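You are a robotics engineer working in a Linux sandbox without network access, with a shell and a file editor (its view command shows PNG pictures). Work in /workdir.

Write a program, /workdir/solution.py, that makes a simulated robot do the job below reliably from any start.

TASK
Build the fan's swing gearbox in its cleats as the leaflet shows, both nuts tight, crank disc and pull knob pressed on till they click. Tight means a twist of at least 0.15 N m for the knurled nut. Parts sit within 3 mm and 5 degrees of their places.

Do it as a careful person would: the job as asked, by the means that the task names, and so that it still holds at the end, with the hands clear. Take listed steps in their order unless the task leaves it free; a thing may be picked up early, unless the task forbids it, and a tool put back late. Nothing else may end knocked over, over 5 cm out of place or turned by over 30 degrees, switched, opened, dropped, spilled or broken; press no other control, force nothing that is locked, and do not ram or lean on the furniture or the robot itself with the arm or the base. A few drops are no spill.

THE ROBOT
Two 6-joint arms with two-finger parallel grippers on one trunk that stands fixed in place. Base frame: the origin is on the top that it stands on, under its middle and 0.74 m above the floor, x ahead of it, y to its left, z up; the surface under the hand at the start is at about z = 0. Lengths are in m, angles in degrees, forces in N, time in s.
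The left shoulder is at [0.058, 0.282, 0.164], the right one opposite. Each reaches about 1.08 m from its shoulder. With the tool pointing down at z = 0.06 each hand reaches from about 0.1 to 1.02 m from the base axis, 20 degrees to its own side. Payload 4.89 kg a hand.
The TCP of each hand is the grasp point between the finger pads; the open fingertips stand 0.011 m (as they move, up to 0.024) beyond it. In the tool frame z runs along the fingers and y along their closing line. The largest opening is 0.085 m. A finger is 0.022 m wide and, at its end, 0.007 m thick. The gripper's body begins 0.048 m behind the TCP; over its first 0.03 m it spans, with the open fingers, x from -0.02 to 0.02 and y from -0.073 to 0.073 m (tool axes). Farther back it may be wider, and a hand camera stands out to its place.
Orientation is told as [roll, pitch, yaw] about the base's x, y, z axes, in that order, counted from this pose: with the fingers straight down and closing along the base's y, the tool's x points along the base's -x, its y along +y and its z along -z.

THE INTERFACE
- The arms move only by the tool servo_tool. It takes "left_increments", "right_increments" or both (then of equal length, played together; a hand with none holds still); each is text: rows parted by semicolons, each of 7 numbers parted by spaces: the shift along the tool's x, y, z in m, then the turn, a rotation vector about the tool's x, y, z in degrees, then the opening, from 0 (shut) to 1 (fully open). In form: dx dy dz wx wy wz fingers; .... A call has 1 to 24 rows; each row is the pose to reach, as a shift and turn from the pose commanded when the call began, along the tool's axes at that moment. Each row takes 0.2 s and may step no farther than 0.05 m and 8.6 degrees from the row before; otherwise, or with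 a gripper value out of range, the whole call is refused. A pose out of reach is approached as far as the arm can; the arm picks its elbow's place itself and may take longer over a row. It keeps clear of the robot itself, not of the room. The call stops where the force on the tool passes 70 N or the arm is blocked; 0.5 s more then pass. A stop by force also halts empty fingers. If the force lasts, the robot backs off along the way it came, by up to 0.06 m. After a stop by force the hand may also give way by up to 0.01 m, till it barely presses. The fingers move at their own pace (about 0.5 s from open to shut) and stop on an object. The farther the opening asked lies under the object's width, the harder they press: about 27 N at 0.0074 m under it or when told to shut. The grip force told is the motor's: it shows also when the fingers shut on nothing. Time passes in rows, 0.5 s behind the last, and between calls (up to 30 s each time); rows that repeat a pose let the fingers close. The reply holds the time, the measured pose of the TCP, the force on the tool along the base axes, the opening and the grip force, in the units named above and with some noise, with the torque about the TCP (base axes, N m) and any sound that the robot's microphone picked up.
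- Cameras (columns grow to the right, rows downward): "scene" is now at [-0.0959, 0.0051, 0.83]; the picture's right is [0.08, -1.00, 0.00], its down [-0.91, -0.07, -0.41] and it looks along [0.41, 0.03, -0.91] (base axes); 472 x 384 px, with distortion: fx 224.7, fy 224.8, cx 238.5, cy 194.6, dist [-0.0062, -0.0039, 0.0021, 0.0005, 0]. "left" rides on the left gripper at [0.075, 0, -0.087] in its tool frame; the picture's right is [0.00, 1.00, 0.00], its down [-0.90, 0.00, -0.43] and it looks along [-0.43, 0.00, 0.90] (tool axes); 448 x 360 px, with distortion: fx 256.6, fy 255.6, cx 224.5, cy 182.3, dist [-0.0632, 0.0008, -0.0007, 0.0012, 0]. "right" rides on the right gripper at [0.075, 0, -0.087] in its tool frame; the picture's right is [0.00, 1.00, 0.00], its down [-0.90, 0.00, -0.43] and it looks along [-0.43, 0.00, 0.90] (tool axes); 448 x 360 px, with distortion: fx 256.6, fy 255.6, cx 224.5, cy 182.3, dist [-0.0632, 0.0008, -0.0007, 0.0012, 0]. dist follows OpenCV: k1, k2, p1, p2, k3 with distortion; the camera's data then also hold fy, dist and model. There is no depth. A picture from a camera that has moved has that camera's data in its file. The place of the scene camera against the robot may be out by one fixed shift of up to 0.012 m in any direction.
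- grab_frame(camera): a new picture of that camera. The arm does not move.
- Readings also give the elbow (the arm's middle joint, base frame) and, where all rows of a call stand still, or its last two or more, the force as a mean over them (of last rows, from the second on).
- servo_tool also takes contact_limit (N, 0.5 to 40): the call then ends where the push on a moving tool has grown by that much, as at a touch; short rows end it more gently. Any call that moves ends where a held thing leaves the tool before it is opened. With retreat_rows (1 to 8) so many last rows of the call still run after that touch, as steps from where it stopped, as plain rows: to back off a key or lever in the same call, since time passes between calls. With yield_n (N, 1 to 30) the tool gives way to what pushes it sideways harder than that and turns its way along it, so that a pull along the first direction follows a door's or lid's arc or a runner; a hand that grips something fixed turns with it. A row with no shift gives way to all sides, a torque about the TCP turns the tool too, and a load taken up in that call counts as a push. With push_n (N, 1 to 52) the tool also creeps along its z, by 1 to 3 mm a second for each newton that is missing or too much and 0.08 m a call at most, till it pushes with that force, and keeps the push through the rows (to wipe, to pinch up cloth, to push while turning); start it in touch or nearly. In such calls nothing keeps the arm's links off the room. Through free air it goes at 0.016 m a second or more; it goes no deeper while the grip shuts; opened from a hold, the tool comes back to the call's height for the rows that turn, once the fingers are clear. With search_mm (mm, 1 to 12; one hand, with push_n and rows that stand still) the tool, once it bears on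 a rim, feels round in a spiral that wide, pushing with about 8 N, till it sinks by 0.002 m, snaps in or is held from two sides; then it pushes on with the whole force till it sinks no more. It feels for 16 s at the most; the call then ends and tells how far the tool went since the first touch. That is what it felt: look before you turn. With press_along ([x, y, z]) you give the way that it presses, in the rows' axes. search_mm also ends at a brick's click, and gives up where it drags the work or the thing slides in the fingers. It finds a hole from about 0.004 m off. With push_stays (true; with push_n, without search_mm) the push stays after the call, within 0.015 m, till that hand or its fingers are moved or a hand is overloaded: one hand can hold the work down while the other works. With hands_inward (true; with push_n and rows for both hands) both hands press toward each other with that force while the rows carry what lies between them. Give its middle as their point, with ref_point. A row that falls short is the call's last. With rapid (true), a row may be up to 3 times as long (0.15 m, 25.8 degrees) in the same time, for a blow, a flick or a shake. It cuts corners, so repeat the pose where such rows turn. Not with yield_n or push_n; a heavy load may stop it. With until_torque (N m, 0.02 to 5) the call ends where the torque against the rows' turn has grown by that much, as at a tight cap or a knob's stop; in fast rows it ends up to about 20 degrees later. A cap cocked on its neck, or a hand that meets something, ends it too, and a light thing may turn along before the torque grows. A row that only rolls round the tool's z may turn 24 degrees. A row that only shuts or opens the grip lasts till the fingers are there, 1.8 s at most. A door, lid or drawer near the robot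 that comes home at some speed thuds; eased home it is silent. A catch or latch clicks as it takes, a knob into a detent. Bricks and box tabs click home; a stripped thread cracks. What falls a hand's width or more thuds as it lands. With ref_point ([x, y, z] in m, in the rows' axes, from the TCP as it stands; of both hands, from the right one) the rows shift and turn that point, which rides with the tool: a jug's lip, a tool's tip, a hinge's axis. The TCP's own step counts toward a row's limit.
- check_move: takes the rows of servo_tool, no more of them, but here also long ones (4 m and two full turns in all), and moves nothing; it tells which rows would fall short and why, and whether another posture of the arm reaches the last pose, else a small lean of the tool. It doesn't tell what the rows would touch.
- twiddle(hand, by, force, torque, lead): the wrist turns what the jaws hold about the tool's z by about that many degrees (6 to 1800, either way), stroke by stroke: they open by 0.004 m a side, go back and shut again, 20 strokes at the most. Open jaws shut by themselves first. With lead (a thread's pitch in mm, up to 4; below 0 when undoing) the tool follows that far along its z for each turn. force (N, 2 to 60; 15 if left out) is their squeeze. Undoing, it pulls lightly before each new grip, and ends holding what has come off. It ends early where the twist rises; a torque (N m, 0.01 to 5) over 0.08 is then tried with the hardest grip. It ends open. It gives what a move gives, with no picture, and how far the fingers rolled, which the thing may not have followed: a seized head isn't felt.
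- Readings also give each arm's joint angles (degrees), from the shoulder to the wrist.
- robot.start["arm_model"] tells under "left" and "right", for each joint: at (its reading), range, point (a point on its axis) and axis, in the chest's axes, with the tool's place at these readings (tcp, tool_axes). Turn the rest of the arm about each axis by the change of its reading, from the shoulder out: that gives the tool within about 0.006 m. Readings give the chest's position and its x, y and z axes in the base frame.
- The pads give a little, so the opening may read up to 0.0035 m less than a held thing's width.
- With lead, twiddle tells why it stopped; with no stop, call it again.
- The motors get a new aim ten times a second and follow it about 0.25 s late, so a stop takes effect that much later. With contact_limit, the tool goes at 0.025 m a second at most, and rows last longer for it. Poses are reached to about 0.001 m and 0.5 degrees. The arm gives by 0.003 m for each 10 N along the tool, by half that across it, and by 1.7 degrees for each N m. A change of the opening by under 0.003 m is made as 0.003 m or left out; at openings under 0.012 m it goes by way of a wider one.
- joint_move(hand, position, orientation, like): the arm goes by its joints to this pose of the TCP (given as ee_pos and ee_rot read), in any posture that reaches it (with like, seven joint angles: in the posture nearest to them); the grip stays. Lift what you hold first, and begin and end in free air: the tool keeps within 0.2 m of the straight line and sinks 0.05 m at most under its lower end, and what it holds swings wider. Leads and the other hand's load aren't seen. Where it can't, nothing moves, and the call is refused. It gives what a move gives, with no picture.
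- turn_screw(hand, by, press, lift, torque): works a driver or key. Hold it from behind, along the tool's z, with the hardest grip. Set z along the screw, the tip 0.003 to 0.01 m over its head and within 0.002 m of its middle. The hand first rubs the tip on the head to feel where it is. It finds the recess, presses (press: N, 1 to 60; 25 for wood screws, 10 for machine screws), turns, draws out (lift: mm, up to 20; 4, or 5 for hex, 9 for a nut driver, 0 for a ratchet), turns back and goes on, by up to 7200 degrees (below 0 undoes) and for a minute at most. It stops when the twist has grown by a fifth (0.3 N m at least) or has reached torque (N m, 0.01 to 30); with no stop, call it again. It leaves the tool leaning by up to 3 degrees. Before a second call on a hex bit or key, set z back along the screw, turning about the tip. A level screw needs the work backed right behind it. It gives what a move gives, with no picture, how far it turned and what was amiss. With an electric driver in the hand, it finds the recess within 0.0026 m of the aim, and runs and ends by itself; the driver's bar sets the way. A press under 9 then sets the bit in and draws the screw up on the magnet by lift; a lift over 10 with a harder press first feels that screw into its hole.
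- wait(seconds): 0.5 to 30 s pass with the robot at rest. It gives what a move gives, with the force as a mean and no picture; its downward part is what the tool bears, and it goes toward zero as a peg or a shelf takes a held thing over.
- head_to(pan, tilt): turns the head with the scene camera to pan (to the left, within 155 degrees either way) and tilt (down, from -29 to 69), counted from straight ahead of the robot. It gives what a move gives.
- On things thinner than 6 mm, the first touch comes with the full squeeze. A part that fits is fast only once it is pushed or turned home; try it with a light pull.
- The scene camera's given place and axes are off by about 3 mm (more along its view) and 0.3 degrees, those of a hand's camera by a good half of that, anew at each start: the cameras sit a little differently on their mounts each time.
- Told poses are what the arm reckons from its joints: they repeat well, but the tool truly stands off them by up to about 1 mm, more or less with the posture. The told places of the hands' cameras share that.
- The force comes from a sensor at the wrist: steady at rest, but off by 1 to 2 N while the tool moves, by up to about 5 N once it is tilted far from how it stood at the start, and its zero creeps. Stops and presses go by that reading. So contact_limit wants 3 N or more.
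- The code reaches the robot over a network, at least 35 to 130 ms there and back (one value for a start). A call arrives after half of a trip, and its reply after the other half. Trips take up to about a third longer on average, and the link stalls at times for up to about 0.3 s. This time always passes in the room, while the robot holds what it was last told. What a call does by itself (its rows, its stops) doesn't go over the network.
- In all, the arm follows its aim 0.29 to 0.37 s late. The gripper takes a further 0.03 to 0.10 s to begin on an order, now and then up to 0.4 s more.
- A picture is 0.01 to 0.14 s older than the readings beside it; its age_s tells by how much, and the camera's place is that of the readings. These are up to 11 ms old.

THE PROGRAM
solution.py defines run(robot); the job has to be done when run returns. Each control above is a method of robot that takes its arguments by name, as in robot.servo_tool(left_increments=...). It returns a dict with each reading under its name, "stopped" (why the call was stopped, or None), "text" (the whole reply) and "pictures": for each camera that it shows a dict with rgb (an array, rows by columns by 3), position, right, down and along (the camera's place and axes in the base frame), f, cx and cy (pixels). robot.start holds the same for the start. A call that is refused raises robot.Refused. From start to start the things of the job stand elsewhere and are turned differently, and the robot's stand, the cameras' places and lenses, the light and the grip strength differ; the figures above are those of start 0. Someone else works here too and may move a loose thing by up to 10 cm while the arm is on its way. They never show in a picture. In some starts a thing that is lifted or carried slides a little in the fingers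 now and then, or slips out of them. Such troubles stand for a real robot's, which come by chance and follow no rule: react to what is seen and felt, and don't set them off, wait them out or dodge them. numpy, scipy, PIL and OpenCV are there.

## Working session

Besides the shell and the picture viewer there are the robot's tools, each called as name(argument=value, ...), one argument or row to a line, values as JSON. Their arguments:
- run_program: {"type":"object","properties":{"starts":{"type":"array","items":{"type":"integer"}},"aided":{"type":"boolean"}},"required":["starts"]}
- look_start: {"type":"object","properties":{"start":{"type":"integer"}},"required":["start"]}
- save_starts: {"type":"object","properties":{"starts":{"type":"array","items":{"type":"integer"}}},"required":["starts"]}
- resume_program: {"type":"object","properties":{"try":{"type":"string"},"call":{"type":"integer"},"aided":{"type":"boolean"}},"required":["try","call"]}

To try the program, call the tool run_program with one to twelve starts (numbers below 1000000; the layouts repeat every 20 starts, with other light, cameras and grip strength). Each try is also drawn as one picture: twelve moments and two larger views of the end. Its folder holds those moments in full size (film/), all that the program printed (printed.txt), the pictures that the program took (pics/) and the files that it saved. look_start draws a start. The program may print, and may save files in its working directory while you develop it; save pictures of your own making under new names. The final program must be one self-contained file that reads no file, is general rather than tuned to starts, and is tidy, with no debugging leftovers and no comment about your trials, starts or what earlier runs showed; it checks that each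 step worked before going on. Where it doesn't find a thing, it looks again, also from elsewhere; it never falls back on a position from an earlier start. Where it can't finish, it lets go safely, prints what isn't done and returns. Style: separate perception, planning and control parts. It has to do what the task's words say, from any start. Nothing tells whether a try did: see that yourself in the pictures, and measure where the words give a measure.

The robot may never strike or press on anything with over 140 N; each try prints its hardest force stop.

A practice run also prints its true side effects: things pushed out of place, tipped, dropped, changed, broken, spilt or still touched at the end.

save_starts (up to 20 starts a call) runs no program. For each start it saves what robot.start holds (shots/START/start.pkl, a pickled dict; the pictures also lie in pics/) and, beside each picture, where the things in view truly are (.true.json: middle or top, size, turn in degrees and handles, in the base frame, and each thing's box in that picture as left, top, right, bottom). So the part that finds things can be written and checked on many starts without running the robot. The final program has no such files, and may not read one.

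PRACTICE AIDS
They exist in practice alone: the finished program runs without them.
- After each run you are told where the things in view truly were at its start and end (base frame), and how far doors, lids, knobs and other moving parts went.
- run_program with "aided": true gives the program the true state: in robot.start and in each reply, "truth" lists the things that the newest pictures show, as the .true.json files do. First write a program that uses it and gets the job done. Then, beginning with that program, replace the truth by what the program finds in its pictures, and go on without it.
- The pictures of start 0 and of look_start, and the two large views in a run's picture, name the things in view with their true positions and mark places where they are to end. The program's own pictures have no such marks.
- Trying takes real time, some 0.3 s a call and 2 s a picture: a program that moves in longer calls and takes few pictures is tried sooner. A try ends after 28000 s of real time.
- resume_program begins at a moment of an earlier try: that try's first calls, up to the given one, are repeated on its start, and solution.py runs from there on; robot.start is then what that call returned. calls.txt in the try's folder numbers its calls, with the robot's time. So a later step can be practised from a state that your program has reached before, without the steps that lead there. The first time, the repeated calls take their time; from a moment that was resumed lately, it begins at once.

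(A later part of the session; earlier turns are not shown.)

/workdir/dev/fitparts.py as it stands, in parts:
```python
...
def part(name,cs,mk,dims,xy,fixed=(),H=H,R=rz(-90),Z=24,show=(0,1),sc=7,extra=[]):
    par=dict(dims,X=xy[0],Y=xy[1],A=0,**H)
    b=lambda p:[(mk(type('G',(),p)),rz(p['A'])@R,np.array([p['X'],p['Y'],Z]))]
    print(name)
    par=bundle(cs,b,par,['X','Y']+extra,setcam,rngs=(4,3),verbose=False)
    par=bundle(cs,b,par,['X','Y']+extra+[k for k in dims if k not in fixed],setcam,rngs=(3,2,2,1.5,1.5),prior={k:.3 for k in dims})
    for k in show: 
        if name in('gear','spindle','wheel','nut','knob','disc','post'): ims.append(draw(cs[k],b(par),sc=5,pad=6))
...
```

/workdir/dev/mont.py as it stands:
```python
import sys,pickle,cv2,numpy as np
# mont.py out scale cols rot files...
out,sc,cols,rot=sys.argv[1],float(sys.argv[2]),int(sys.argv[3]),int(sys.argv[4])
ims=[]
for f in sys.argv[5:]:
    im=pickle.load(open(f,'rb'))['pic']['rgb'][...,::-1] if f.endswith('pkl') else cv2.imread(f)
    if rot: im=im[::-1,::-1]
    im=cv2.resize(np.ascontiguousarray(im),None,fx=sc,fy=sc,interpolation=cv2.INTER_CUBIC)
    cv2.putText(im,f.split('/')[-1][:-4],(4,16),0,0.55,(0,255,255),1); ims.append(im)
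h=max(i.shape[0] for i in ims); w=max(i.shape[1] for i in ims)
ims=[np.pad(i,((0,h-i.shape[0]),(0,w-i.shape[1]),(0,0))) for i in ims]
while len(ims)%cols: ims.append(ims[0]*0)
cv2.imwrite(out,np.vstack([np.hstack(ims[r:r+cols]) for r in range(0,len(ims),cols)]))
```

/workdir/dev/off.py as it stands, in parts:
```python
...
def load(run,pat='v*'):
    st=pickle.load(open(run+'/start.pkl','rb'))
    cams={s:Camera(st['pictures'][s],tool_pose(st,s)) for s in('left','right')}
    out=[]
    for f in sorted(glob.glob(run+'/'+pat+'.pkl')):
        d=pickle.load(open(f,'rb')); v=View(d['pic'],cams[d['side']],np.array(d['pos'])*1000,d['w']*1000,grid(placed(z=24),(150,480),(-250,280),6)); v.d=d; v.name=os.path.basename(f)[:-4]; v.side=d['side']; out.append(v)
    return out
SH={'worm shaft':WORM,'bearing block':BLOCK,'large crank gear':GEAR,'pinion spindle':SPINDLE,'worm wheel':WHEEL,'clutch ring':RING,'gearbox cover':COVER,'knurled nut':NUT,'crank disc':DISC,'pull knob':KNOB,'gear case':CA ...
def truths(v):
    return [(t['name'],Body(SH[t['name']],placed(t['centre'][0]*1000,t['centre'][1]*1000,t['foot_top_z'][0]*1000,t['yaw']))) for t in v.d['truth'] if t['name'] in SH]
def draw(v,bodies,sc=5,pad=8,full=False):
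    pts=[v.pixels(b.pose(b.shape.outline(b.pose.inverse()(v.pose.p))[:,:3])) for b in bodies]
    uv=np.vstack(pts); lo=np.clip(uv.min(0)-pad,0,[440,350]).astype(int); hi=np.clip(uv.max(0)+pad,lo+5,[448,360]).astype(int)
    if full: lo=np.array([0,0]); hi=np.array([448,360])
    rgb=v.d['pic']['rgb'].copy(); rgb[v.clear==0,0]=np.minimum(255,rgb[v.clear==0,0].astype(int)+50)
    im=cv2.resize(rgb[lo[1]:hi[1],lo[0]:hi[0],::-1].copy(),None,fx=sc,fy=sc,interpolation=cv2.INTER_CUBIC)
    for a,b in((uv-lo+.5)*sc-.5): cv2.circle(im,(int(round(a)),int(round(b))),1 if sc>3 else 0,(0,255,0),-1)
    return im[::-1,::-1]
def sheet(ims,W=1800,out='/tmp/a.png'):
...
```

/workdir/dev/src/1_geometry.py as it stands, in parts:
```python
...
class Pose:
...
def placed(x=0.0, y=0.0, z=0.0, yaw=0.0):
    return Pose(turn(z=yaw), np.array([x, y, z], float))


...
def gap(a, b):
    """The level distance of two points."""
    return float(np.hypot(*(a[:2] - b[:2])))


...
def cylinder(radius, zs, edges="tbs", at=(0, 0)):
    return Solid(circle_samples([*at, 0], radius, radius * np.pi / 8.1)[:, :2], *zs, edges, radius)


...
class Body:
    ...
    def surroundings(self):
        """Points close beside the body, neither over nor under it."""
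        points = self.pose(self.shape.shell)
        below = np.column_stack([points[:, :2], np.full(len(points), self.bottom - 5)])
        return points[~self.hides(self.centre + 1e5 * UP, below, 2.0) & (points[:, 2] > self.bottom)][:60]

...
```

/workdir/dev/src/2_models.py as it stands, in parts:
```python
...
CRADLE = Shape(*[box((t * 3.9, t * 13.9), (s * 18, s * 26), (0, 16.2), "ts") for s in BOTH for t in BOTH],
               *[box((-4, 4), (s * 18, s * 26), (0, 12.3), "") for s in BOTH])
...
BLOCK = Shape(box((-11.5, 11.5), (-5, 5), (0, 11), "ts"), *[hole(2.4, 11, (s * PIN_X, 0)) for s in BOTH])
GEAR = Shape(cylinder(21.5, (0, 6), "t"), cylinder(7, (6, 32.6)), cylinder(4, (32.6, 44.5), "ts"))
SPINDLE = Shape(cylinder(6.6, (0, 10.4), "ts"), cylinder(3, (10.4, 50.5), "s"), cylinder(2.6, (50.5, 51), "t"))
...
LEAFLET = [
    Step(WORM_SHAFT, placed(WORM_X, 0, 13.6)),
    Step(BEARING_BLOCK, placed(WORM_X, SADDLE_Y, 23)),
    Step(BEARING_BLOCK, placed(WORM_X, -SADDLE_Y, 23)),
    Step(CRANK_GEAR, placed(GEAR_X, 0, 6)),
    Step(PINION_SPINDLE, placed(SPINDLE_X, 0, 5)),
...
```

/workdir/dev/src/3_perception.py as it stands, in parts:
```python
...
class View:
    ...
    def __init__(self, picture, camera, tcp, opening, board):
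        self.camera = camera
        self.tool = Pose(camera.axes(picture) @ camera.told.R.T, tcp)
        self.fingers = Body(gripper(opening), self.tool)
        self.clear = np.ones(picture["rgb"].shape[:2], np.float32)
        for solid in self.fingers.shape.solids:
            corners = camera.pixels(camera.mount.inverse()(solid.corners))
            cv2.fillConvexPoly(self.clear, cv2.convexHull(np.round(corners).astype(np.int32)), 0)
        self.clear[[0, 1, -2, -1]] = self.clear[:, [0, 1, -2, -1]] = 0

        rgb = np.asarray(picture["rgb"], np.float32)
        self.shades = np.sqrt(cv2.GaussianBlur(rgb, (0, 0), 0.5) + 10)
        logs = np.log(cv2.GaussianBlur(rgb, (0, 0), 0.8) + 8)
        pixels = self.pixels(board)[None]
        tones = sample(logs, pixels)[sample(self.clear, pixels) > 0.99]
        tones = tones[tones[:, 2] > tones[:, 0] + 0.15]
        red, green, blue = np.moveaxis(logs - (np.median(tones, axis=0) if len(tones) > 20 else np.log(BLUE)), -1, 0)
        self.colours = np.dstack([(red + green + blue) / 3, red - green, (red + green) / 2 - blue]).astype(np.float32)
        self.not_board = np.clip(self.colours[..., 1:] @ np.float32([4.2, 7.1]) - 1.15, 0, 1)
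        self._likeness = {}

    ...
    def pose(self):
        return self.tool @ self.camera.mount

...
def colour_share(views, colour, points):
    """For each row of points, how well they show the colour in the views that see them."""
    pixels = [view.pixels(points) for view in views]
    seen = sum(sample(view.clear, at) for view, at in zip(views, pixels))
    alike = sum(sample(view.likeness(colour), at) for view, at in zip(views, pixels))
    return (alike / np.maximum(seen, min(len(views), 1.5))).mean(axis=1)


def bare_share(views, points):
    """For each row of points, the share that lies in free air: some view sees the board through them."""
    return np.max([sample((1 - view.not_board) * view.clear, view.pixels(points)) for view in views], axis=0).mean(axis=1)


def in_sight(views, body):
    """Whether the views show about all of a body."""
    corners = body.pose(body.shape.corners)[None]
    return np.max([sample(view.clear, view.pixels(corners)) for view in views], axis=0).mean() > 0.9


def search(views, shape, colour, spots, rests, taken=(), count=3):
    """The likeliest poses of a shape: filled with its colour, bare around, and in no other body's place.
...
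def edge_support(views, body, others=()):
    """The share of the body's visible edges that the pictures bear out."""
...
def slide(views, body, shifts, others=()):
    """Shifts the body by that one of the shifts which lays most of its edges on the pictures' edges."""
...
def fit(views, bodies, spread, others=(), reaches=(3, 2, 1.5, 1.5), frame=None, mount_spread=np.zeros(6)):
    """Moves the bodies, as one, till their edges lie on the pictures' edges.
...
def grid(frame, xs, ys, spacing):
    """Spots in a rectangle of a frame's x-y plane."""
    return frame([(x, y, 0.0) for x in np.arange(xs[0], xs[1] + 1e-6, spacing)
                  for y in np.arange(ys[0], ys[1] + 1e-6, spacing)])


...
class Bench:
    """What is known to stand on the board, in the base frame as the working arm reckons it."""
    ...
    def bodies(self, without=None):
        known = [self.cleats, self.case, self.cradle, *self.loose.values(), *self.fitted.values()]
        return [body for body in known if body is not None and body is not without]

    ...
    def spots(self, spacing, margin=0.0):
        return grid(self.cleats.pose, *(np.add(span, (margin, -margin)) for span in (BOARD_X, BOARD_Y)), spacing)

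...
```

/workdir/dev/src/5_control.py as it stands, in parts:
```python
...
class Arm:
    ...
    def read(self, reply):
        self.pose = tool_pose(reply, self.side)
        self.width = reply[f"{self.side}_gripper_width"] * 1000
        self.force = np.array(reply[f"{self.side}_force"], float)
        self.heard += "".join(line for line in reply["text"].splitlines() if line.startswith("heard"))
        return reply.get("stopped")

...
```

```bash
cd /workdir; grep -A3 "v030 confirm" runs/019_start6/log.txt | cut -c1-420; grep "v027\|v030\|v033" runs/019_start11/log.txt | cut -c1-420;  grep "v046\|v049" runs/019_start5/log.txt | cut -c1-320; python dev/mont.py /tmp/a.png 1.3 3 1 runs/019_start11/v0{34,35,36,66,67,68}.pkl runs/019_start6/v0{31,32,33}.pkl
```

```text
 182 v030 confirm bearing block 3 None
 182 v030 discover {'cover0': [317, -185], 'gear1': [322, 90], 'knob2': [217, -220], 'disc3': [217, -160], 'nut4': [267, -285], 'nut5': [207, -285], 'spindle6': [327, 160], 'wheel7': [217, 220], 'block8': [207, 150], 'ring9': [287, 220], 'block10': [331, 192]}
 191 v033 confirm bearing block 3 [330.8 191.9  24.7] yaw 60.9 tilt 0.0 e0.67 c0.71 b1.00 TRUE [331, 192] z24 yaw -119 tilt 0
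 195 v033 worm shaft, Stopped: the bearing block cannot be taken where it lies.
 162 v027 misfit worm shaft [0.2 0.3 0.1] 1.0deg e0.60 case [-0.   0.2] -0.1  TRUE [242, -4] z38 yaw -90 tilt 0
 170 v030 confirm bearing block 3 [261.3 149.7  24.1] yaw 89.7 tilt 0.0 e0.58 c0.76 b0.94 TRUE [262, 150] z24 yaw -90 tilt 0
 190 v030 take False yaw -0 -> -0 hold [ 0.   0.  26.8] w 27.2 call 150
 190 v030 put_aside None call 150
 199 v033 confirm bearing block 3 None
 199 v033 discover {'cover0': [317, -185], 'gear1': [322, 90], 'knob2': [217, -220], 'disc3': [217, -160], 'nut4': [267, -285], 'nut5': [207, -285], 'spindle6': [327, 159], 'wheel7': [216, 219], 'block8': [206, 150], 'ring9': [286, 219], 'block10': [291, 88]}
 266 v046 confirm large crank gear 3 [272.2 139.8  24.7] yaw 0.0 tilt 0.0 e0.59 c0.84 b0.96 TRUE [272, 140] z24 yaw -90 tilt 0
 282 v046 take False yaw 0 -> -0 hold [ 0.   0.  42.1] w 19.6 call 229
 282 v046 put_aside None call 229
 292 v049 confirm large crank gear 3 None
 292 v049 discover {'cover0': [267, -135], 'knob1': [167, -170], 'disc2': [167, -110], 'nut3': [217, -235], 'nut4': [157, -235], 'spindle5': [277, 210], 'wheel6': [167, 270], 'ring7': [237, 270], 'gear8': [311, 58]}
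```

View /tmp/a.png

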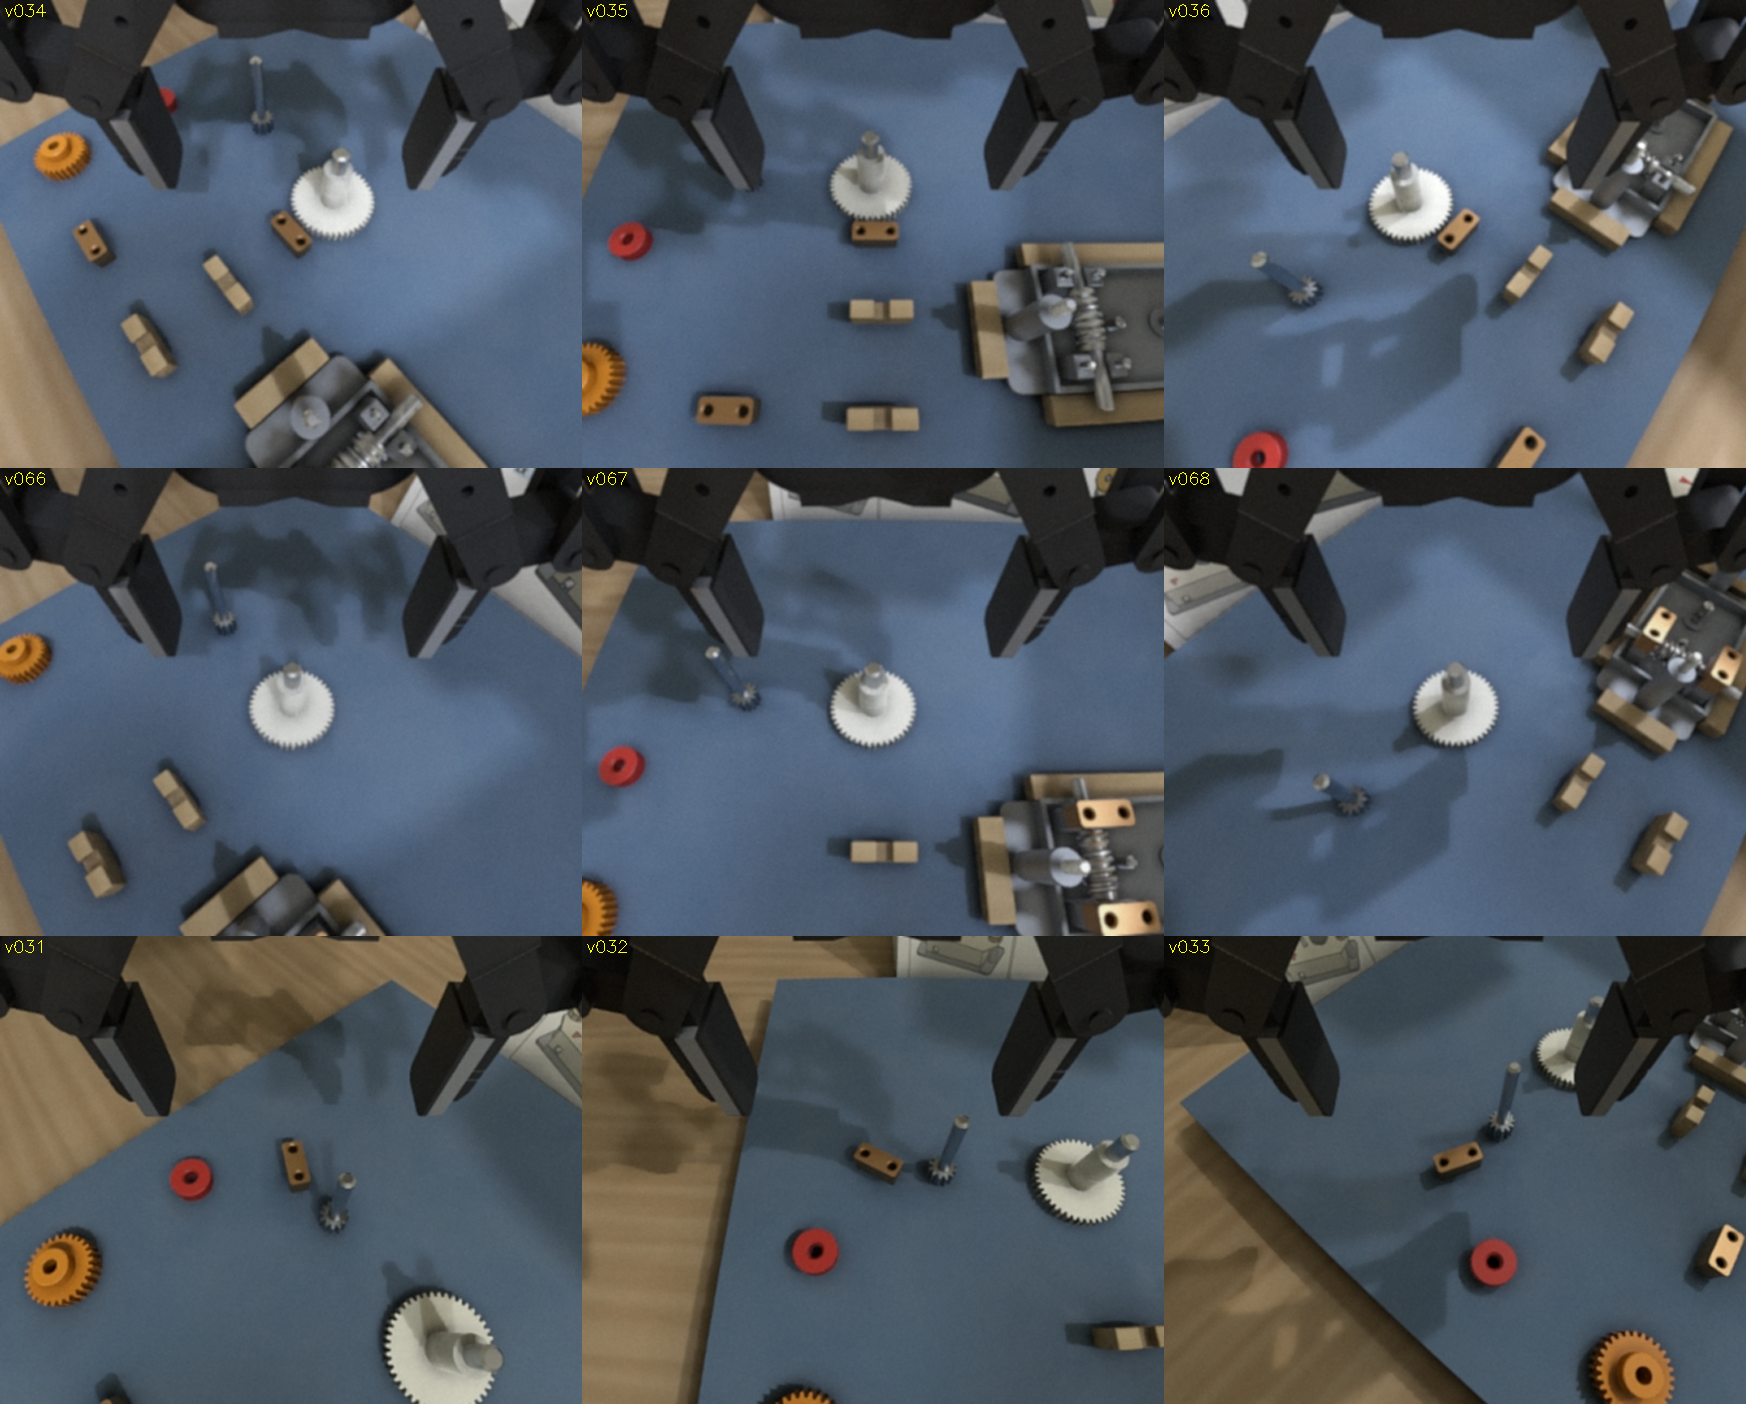

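```bash
cd /workdir; cat >> dev/off.py <<'E'

import re,copy
PARTS={('gearbox cover' if s.part.name=='cover' else s.part.name):s.part for s in LEAFLET}
def views_at(run,last,n):
    V=[]
    for k in range(last-n+1,last+1): V+=load(run,'v%03d'%k)
    for v in V: v.camera=V[-1].camera
    V[-1].camera.mount=Pose(*V[-1].d['mount'])
    return V
def all_truth(V):
    T={}
    for v in V:
        for n,b in truths(v): T[n,tuple(np.round(b.pose.p[:2]/8))]=(n,b)
    out=[]
    for n,b in T.values():
        if not any(n==m and gap(b.pose.p,o.pose.p)<4 for m,o in out): out.append((n,b))
    return out
def events(run,word):
    for l in open(run+'/log.txt'):
        m=re.match(r'\s*\d+ v(\d+) +'+word+r' (.*)',l)
        if m: yield int(m.group(1)),m.group(2)
def fixed(run):
    c=[x for _,x in events(run,'calib')][-1]; v=[float(x) for x in re.findall(r'-?[\d.]+',c)[:4]]
    return placed(*v)
E
cat > /tmp/b1.py <<'E'
exec(open('/workdir/dev/off.py').read())
import collections
S=collections.defaultdict(list)
for run in sorted(glob.glob('runs/01[789]_*')):
    row=[]
    for k,txt in events(run,'confirm'):
        name=re.match(r'[a-z ]+',txt).group(0).strip(); n=int(re.search(r'\d',txt).group(0))
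        V=views_at(run,k,n); T=all_truth(V); part=PARTS.get(name) or PARTS['gearbox '+name]
        C=[b for m,b in T if name in m and b.pose.p[2]<34]
        if not C: continue
        tgt=V[1].tool([0,0,70]); b=min(C,key=lambda b:gap(b.pose.p,tgt))
        if gap(b.pose.p,tgt)>40: continue
        others=[o for m,o in T if o is not b]; p0=b.pose
        fit(V,[b],(3,3,.1,0,0,10 if part.period else 0),others)
        S[name].append([edge_support(V,b,others),colour_share(V,part.colour,b.pose(b.shape.core)[None])[0],bare_share(V,b.surroundings()[None])[0],gap(b.pose.p,p0.p)])
        row.append('%s %.2f'%(name.split()[-1],S[name][-1][0]))
    print(run[5:],*row)
for n in S: print('%-18s'%n,*np.percentile(S[n],[0,50,100],axis=0).T)
E
time python /tmp/b1.py
```

```text
017_start4 shaft 0.61 block 0.68 block 0.68 gear 0.53 spindle 0.62 wheel 0.63 ring 0.80 cover 0.87 nut 0.68 nut 0.69 nut 0.74 nut 0.73 nut 0.71
018_start1 shaft 0.61 block 0.74 block 0.74 block 0.72 gear 0.62 spindle 0.63 wheel 0.68 wheel 0.63 ring 0.86 cover 0.79 nut 0.68 nut 0.67 disc 0.37 knob 0.78
018_start2 shaft 0.57 block 0.66 block 0.66 gear 0.51 spindle 0.57 wheel 0.53 ring 0.80 cover 0.85 nut 0.63 nut 0.64 disc 0.48 knob 0.71
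018_start3 shaft 0.59 block 0.75 block 0.72 gear 0.61 spindle 0.59 wheel 0.67 wheel 0.70 ring 0.84 cover 0.83 nut 0.68 nut 0.72 nut 0.74 disc 0.65 knob 0.79
019_start10 shaft 0.55 block 0.76 block 0.77 gear 0.56 spindle 0.59 wheel 0.60 ring 0.80 cover 0.85 nut 0.78 nut 0.78 nut 0.78 disc 0.75 knob 0.81
019_start11 shaft 0.54 block 0.58 block 0.59 block 0.61 block 0.56 gear 0.32 gear 0.34 gear 0.33
019_start12 shaft 0.61 block 0.77 block 0.76 gear 0.69 spindle 0.63 wheel 0.71 ring 0.84 cover 0.87 nut 0.74 nut 0.69 nut 0.76 disc 0.67 knob 0.77
019_start5 shaft 0.66 block 0.69 block 0.70 gear 0.57 gear 0.59 spindle 0.64 wheel 0.60 wheel 0.61 ring 0.79 cover 0.86 nut 0.62 nut 0.71 nut 0.75 disc 0.57 knob 0.80
019_start6 shaft 0.59 block 0.63
019_start7 shaft 0.60 block 0.73 block 0.73 gear 0.63 spindle 0.65 wheel 0.68 ring 0.84 cover 0.87 nut 0.77 nut 0.80 nut 0.79 disc 0.68 knob 0.82
019_start8 shaft 0.59 block 0.72 block 0.73 gear 0.60 spindle 0.61 wheel 0.66 ring 0.82 cover 0.72 nut 0.42 nut 0.64 nut 0.64 nut 0.66 disc 0.52 knob 0.67
019_start9 shaft 0.62 block 0.74 block 0.70 gear 0.59 spindle 0.62 wheel 0.63 ring 0.82 cover 0.84 nut 0.72 nut 0.76 nut 0.76 disc 0.71 knob 0.79
worm shaft         [0.54 0.6  0.66] [0.62 0.69 0.73] [0.72 0.74 0.78] [0.04 0.38 0.72]
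bearing block      [0.56 0.72 0.77] [0.67 0.7  0.77] [0.84 0.96 1.  ] [0.09 0.33 0.91]
large crank gear   [0.32 0.58 0.69] [0.71 0.82 0.88] [0.98 0.99 1.  ] [0.06 0.35 0.74]
pinion spindle     [0.57 0.62 0.65] [0.62 0.68 0.73] [1. 1. 1.] [0.06 0.19 0.64]
worm wheel         [0.53 0.63 0.71] [0.64 0.74 0.79] [0.78 0.8  0.88] [0.02 0.31 0.85]
clutch ring        [0.79 0.82 0.86] [0.77 0.79 0.82] [1. 1. 1.] [0.02 0.19 0.57]
cover              [0.72 0.85 0.87] [0.61 0.72 0.75] [0.63 0.65 0.67] [0.04 0.44 1.05]
knurled nut        [0.42 0.72 0.8 ] [0.58 0.75 0.89] [0.96 1.   1.  ] [0.06 0.37 1.55]
crank disc         [0.37 0.65 0.75] [0.63 0.78 0.82] [1. 1. 1.] [0.07 0.56 1.33]
pull knob          [0.67 0.79 0.82] [0.82 0.86 0.88] [0.97 0.98 0.99] [0.12 0.46 0.88]
real	0m6.613s
user	0m7.233s
sys	0m0.176s
```

```bash
cd /workdir; cat > /tmp/b2.py <<'E'
exec(open('/workdir/dev/off.py').read())
ims=[]
for run,name in (('runs/019_start11','large crank gear'),('runs/018_start1','crank disc'),('runs/018_start2','crank disc'),('runs/019_start12','large crank gear')):
    k=[k for k,t in events(run,'confirm') if name in t][0]
    V=views_at(run,k,3); b=[b for m,b in all_truth(V) if m==name][0]
    fit(V,[b],(3,3,.1,0,0,10 if 'disc' in name else 0))
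    ims+=[draw(v,[b],6) for v in V]
sheet(ims,1600)
E
python /tmp/b2.py
```

```text
(no output)
```

View /tmp/a.png

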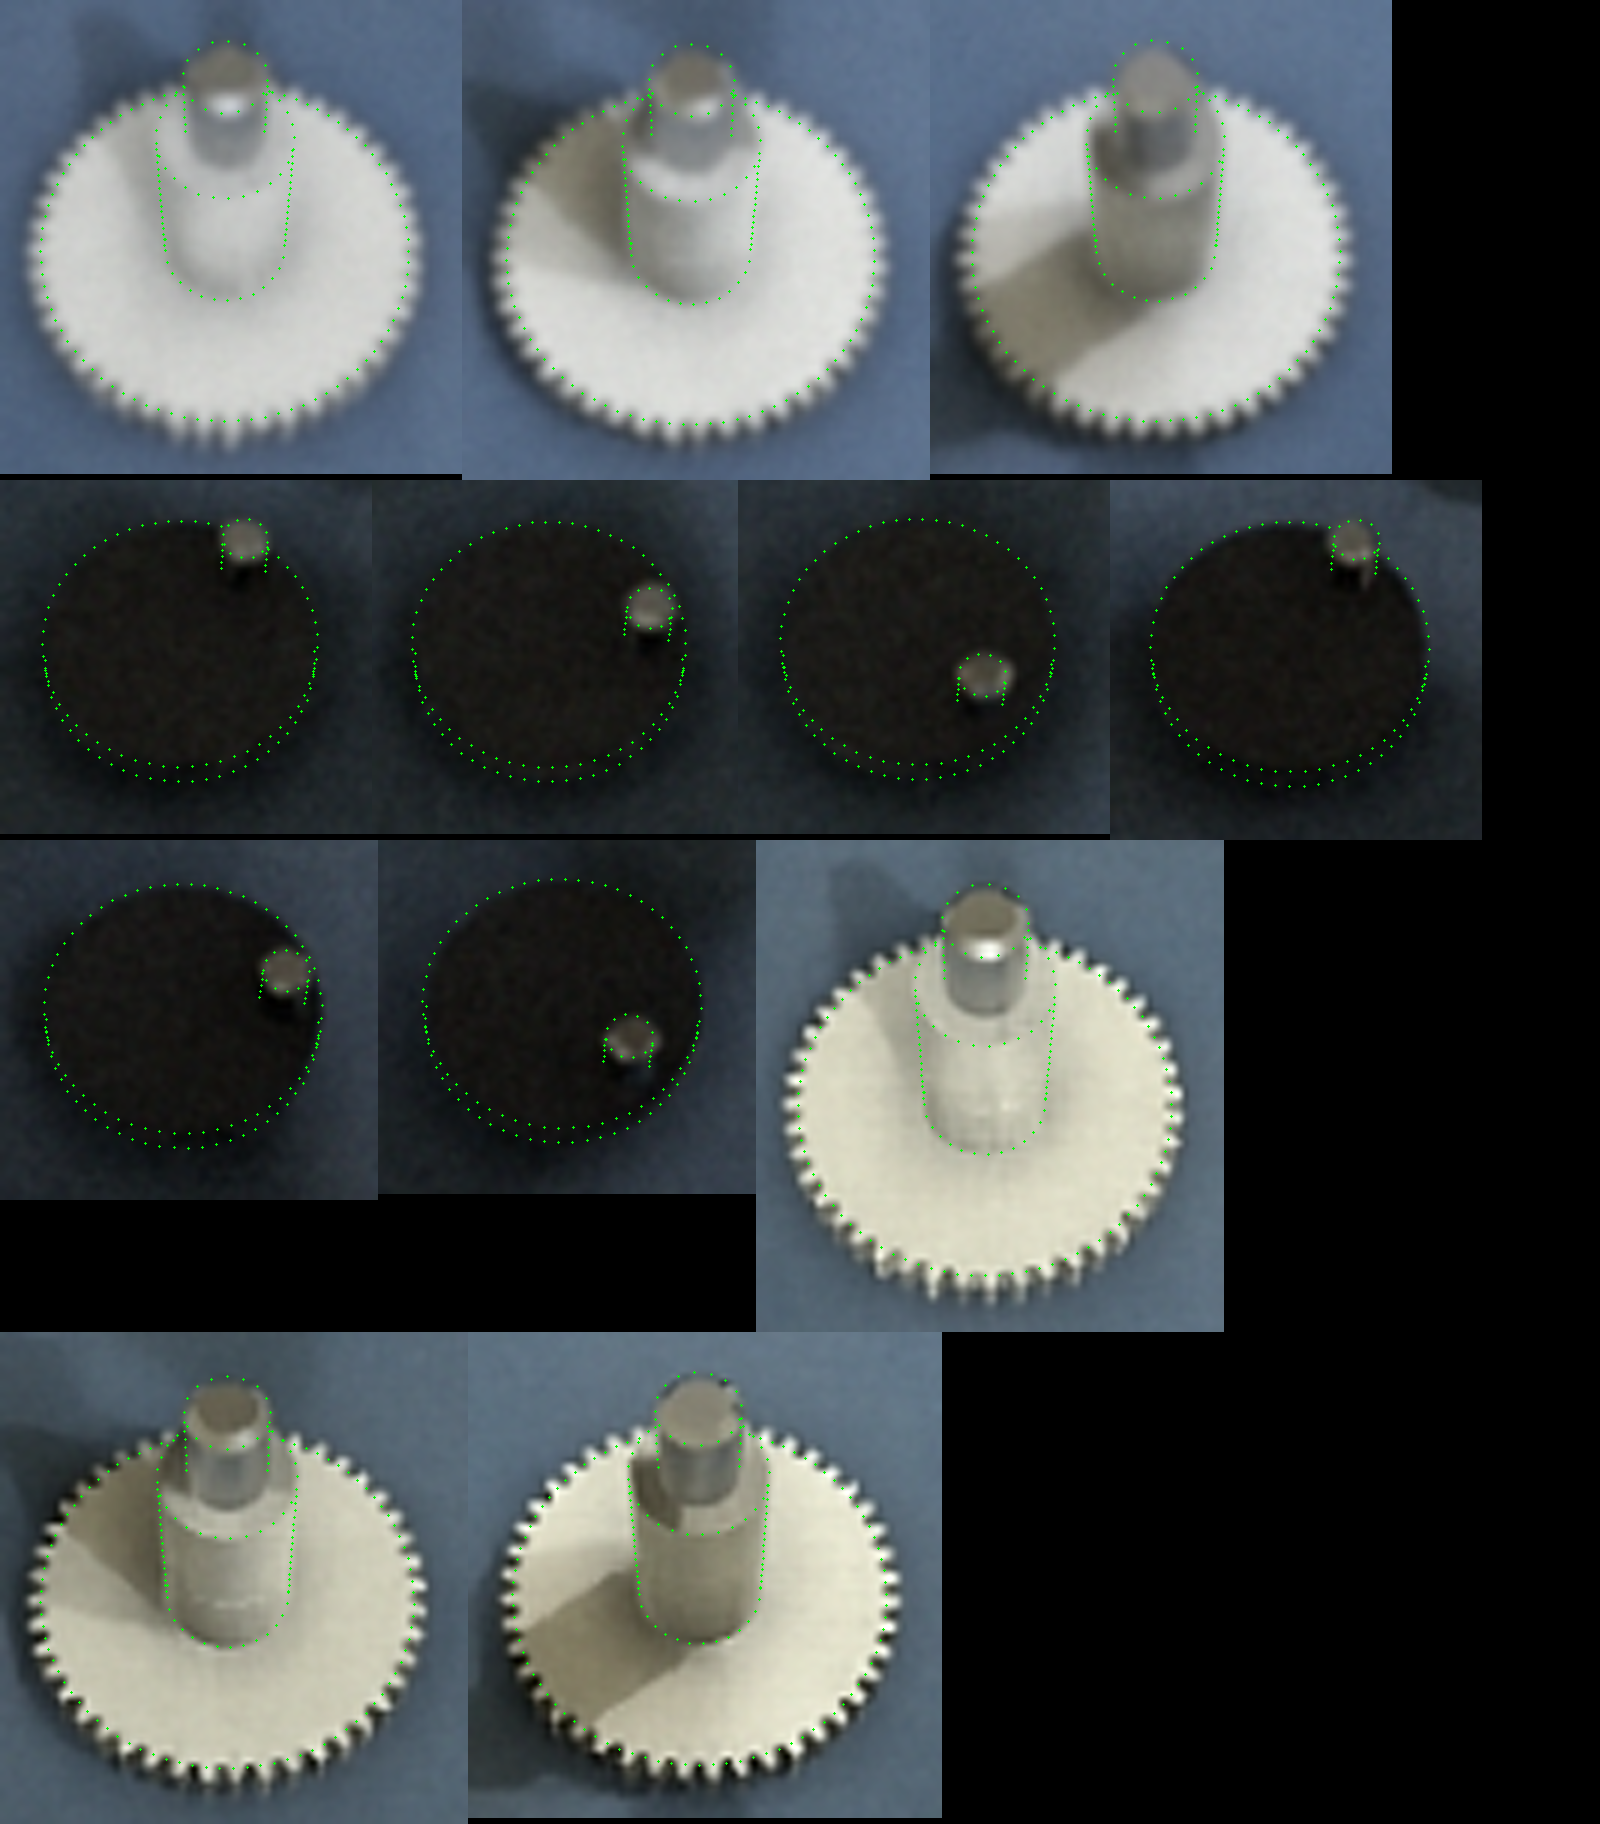

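```bash
cd /workdir; python - <<'E'
p='dev/src/3_perception.py'; s=open(p).read()
s=s.replace("self.shades = np.sqrt(cv2.GaussianBlur(rgb, (0, 0), 0.5) + 10)","self.shades = 6.5 * np.log(cv2.GaussianBlur(rgb, (0, 0), 0.5) + 20)")
open(p,'w').write(s)
p='dev/src/2_models.py'; s=open(p).read()
s=s.replace("cylinder(21.5, (0, 6), \"t\")","cylinder(21.8, (0, 6), \"t\")").replace('cylinder(4, (32.6, 44.5), "ts"))','cylinder(3.9, (32.6, 44.3)))')
open(p,'w').write(s)
E
python /tmp/b1.py | tail -10
cat > /tmp/b3.py <<'E'
exec(open('/workdir/dev/off.py').read())
import collections,multiprocessing
def job(run):
    out=[]; fr=fixed(run)
    ev=[(10,5),(19,5)]+[(k,3) for k,t in events(run,'confirm') if ' 3 ' in t][::3]
    for k,n in ev:
        V=views_at(run,k,n); T=all_truth(V); bench=Bench(fr)
        for nm,part in PARTS.items():
            big=[b for m,b in T if m!='gear case' and (m==nm or b.pose.p[2]>27 or b.shape.radius>part.shape.radius)]
            others=bench.bodies()+big+[Body(CRADLE,fr@placed(-120,-15,0) if fr.yaw<0 else fr@placed(120,15,0))]
            rests=[placed(yaw=y) for y in np.arange(0,max(part.lookalike,1),15 if part.shape.radius<25 else 7.5)]
            for pose in search(V,part.shape,part.colour,bench.spots(3),rests,others):
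                b=slide(V,Body(part.shape,pose),grid(placed(),(-6,6),(-6,6),1),others); fit(V,[b],(3,3,.1,0,0,10 if part.period else 0),others)
                if in_sight(V,b):
                    near=min(T,key=lambda t:gap(t[1].pose.p,b.pose.p))
                    out.append((nm,round(edge_support(V,b,others),2),round(float(colour_share(V,part.colour,b.pose(b.shape.core)[None])[0]),2),round(float(bare_share(V,b.surroundings()[None])[0]),2),run[9:],k,b.pose.p[:2].round().tolist(),near[0].split()[-1],round(gap(near[1].pose.p,b.pose.p))))
    return out
with multiprocessing.Pool(2) as P: R=sum(P.map(job,sorted(glob.glob('runs/01[789]_*'))),[])
pickle.dump(R,open('/tmp/fp.pkl','wb'))
for nm in PARTS:
    L=sorted([r for r in R if r[0]==nm],key=lambda r:-(r[1]+r[2]+r[3]))
    print(nm,len(L),'max e',max([r[1] for r in L],default=0))
    for r in L[:3]: print('    %.2f'%sum(r[1:4]),*r[1:])
E
time python /tmp/b3.py
```

```text
worm shaft         [0.58 0.65 0.69] [0.62 0.69 0.73] [0.72 0.74 0.78] [0.04 0.39 0.78]
bearing block      [0.51 0.68 0.75] [0.67 0.7  0.77] [0.83 0.96 1.  ] [0.03 0.37 1.01]
large crank gear   [0.35 0.53 0.61] [0.71 0.82 0.88] [0.99 1.   1.  ] [0.1  0.34 0.77]
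pinion spindle     [0.61 0.65 0.69] [0.62 0.68 0.73] [1. 1. 1.] [0.03 0.2  0.65]
worm wheel         [0.56 0.65 0.75] [0.64 0.74 0.79] [0.78 0.8  0.88] [0.01 0.34 0.84]
clutch ring        [0.76 0.79 0.84] [0.77 0.79 0.82] [1. 1. 1.] [0.04 0.17 0.52]
cover              [0.71 0.83 0.85] [0.61 0.72 0.75] [0.63 0.65 0.67] [0.04 0.45 1.03]
knurled nut        [0.41 0.73 0.78] [0.58 0.75 0.89] [0.96 1.   1.  ] [0.04 0.37 1.58]
crank disc         [0.54 0.71 0.78] [0.63 0.78 0.82] [1. 1. 1.] [0.06 0.59 1.36]
pull knob          [0.62 0.77 0.81] [0.82 0.86 0.88] [0.97 0.98 0.99] [0.11 0.48 0.91]
worm shaft 230 max e 0.42
    1.84 0.26 0.58 1.0 start8 46 [329.0, 162.0] spindle 2
    1.84 0.26 0.58 1.0 start8 46 [329.0, 162.0] spindle 2
    1.83 0.17 0.66 1.0 start8 89 [217.0, -215.0] knob 5
bearing block 208 max e 0.88
    2.36 0.88 0.65 0.83 start9 22 [263.0, 150.0] block 1
    2.01 0.48 0.71 0.82 start4 22 [264.0, 151.0] block 2
    1.98 0.46 0.7 0.82 start12 22 [263.0, 151.0] block 2
large crank gear 182 max e 0.37
    1.69 0.18 0.51 1.0 start10 113 [216.0, -222.0] knob 2
    1.69 0.18 0.51 1.0 start10 113 [216.0, -222.0] knob 2
    1.69 0.14 0.55 1.0 start10 113 [220.0, -220.0] knob 3
pinion spindle 201 max e 0.69
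    2.37 0.58 0.79 1.0 start4 19 [326.0, 160.0] spindle 1
    2.36 0.57 0.79 1.0 start4 19 [326.0, 160.0] spindle 1
    2.35 0.69 0.66 1.0 start10 46 [327.0, 160.0] spindle 0
worm wheel 43 max e 0.34
    1.52 0.29 0.57 0.66 start11 36 [218.0, 209.0] wheel 11
    1.47 0.29 0.51 0.67 start3 19 [168.0, 260.0] wheel 10
    1.47 0.29 0.53 0.65 start8 19 [210.0, 212.0] wheel 11
clutch ring 21 max e 0.35
    1.63 0.16 0.64 0.83 start11 19 [284.0, 215.0] ring 6
    1.58 0.23 0.57 0.78 start10 70 [291.0, 223.0] ring 5
    1.58 0.27 0.59 0.72 start9 70 [292.0, 221.0] ring 5
gearbox cover 194 max e 0.16
    1.38 0.11 0.27 1.0 start8 46 [311.0, 92.0] gear 11
    1.37 0.08 0.29 1.0 start2 46 [309.0, 139.0] gear 13
    1.37 0.07 0.3 1.0 start11 36 [306.0, 90.0] block 16
knurled nut 185 max e 0.58
    1.85 0.58 0.41 0.86 start8 89 [221.0, -212.0] knob 9
    1.85 0.58 0.41 0.86 start8 89 [221.0, -212.0] knob 9
    1.79 0.44 0.35 1.0 start6 10 [214.0, -217.0] knob 5
crank disc 212 max e 0.38
    1.79 0.38 0.62 0.79 start10 10 [221.0, -150.0] disc 10
    1.74 0.26 0.69 0.79 start4 10 [221.0, -151.0] disc 10
    1.74 0.29 0.67 0.78 start3 10 [168.0, -100.0] disc 10
pull knob 204 max e 0.81
    2.67 0.81 0.87 0.99 start7 113 [218.0, -220.0] knob 1
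    2.67 0.81 0.87 0.99 start7 113 [218.0, -220.0] knob 1
    2.65 0.77 0.88 1.0 start9 113 [218.0, -220.0] knob 1
real	2m52.645s
user	5m24.270s
sys	0m9.459s
```

```bash
cd /workdir; grep "v05[1-8]" runs/018_start3/log.txt | cut -c1-200; echo; grep "v0\(27\|3[0-6]\)" runs/019_start12/log.txt | cut -c1-200; echo;  grep "v\(09[89]\|10[0-4]\)" runs/019_start12/log.txt | cut -c1-200; cat > /tmp/b4.py <<'E'
import re,glob,numpy as np
np.set_printoptions(precision=2,suppress=True,linewidth=200)
S=[(-31.5,0),(-31.5,19),(-31.5,-19),(18,0),(-10,0),(55,0),(-55,0),(0,0)]
E=[]
for f in glob.glob('runs/01[789]_*/log.txt'):
    first=False
    for l in open(f):
        if 'take True' in l: first=True
        if 'descend' in l and first:
            first=False; v=[float(x) for x in re.search(r'foot \[(.*?)\]',l).group(1).split()]
            E.append(min((np.array(v[:2])-s for s in S),key=np.linalg.norm))
E=np.array(E); print(len(E),E.mean(0),E.std(0),np.percentile(np.linalg.norm(E,axis=1),[50,90,99]))
E
python /tmp/b4.py; sed -n 255,285p runs/018_start3/calls.txt | cut -c1-150
```

```text
 307 v051 misfit large crank gear [ 0.1 -0.2 -0.3] 0.2deg e0.61 case [-0.5 -0.2] -0.2  TRUE [191, -3] z30 yaw -90 tilt 0
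 316 v054 confirm pinion spindle 3 [276.6 209.8  23.9] yaw -0.0 tilt 0.0 e0.60 c0.72 b1.00 TRUE [277, 210] z24 yaw -90 tilt 0
 329 v054 take True yaw 0 -> -0 hold [ 0.   0.  58.1] w 6.1 call 261
 329 v055   hold d [0.6 0.3 0. ] [-0.5  0.5 -0. ] e0.58 est [275.6 210.   50.8] yaw 0.0 tilt 0.7  TRUE [277, 210] z51 yaw -90 tilt 0
 332 v056   hold d [ 1.5 -0.1 -0. ] [ 0.1  1.6 -0. ] e0.67 est [188.6  25.4  48.9] yaw 0.2 tilt 1.8  TRUE [191, 26] z49 yaw -90 tilt 0
 337 v056   descend True foot [-9.3  1.1 12.7] F [-0.7  0.6  0.8]
 338 v057   hold d [ 0.6 -0.  -0.2] [0.  1.5 0. ] e0.74 est [192.   25.6  41.9] yaw 0.2 tilt 1.6  TRUE [194, 26] z43 yaw -90 tilt 0
 346 v057   descend False foot [-9.4  2.3  8.1] F [ 1.5  1.4 13.2]
 347 v058   hold d [ 0.9 -0.2 -0.1] [ 0.2  1.4 -0. ] e0.48 est [191.5  25.6  36.5] yaw 0.1 tilt 1.5  TRUE [194, 26] z42 yaw -90 tilt 2
 352 v058   descend False foot [-9.7  0.1  3.1] F [-0.8  0.4 -0.6]

 171 v027 misfit worm shaft [0.1 0.3 0.2] 0.4deg e0.74 case [0.3 0.1] -0.0  TRUE [242, -4] z38 yaw -90 tilt 0
 180 v030 confirm bearing block 3 [207.  149.9  24. ] yaw 90.1 tilt 0.0 e0.77 c0.71 b0.94 TRUE [207, 150] z24 yaw -90 tilt 0
 196 v030 take True yaw 0 -> 0 hold [ 0.   0.  26.8] w 22.7 call 143
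 196 v031   hold d [ 0. -0.  0.] [ 0.2  0.6 -0.1] e0.72 est [207.  149.9  51.5] yaw 90.0 tilt 0.6  TRUE [207, 150] z51 yaw -90 tilt 0
 198 v032   hold d [0. 0. 0.] [-0.2  0.1  0. ] e0.78 est [260.5  -2.5  64.7] yaw 90.0 tilt 0.6  TRUE [261, -3] z65 yaw -90 tilt 1
 204 v032   descend True foot [-31.4  19.5  28.1] F [0.1 1.2 0.2]
 205 v033   hold d [-0.1  0.  -0. ] [-0.  -0.5 -0. ] e0.75 est [261.3  -3.6  58.6] yaw 90.1 tilt 0.2  TRUE [261, -4] z59 yaw -90 tilt 0
 214 v033   descend False foot [-32.2  18.8  23.1] F [0.1 1.6 3.5]
 229 v036 misfit bearing block [-0.6  0.1  0.5] 1.5deg e0.72 case [-0.1  0. ] 0.1  TRUE [261, -3] z47 yaw -90 tilt 0

 824 v098 confirm knurled nut 3 [ 324.5 -113.3   23.5] yaw 0.0 tilt 0.0 e0.78 c0.75 b0.98 TRUE [325, -113] z24 yaw -90 tilt 0
 839 v098 take True yaw 0 -> -0 hold [ 0.   0.  27.8] w 22.7 call 693
 839 v099   hold d [-0.3 -0.   0. ] [ 0.7 -1.7  0. ] e0.70 est [ 324.7 -113.5   50.2] yaw 0.0 tilt 1.8  TRUE [325, -113] z51 yaw -90 tilt 0
 842 v100   hold d [0.4 0.  0.1] [0.4 0.8 0. ] e0.65 est [242.   20.6  85.7] yaw -0.0 tilt 0.8  TRUE [243, 21] z86 yaw -90 tilt 2
 846 v100   descend False foot [-54.9   0.2  49. ] F [-2.9 -3.4 10.1]
 847 v101   hold d [-0.  -0.1 -0. ] [ 0.9 -0.4  0. ] e0.63 est [242.4  20.   75.9] yaw -0.0 tilt 0.9  TRUE [243, 20] z76 yaw -90 tilt 0
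 851 v101   descend False foot [-54.3   0.1  46.4] F [-2.1 -0.5  3.3]
 916 v101    >> twiddle 706 ['fingers rolled: 1000.0']
 978 v101    >> twiddle 709 ['fingers rolled: 910.0']
1015 v101    >> twiddle 711 ['fingers rolled: 262.0', 'stopped: the twist at the wrist rose to the torque asked for']
1028 v104 misfit knurled nut [ 0.5 -0.6 -0.5] 1.7deg e0.66 case [-1.   0.2] 0.4  TRUE [241, 20] z66 yaw -125 tilt 0
122 [0.03 0.15] [0.36 0.34] [0.41 0.8  1.19]
255 318.9 s check_move
256 321.6 s servo_tool
257 324.4 s servo_tool
258 325.5 s servo_tool
259 326.6 s servo_tool
260 328.1 s servo_tool
261 329.2 s servo_tool
262 329.4 s grab_frame
263 329.5 s check_move
264 332.0 s servo_tool
265 332.2 s grab_frame
266 333.3 s servo_tool
267 334.5 s servo_tool
268 337.3 s servo_tool
269 338.4 s servo_tool
270 338.5 s grab_frame
271 339.7 s servo_tool
272 340.8 s servo_tool
273 341.9 s servo_tool
274 345.5 s servo_tool
275 347.0 s servo_tool
276 347.1 s grab_frame
277 348.3 s servo_tool
278 351.8 s servo_tool
279 352.9 s servo_tool
280 354.4 s servo_tool
281 355.4 s servo_tool
282 356.7 s servo_tool
283 356.8 s check_move
284 359.5 s servo_tool
285 359.6 s grab_frame
```

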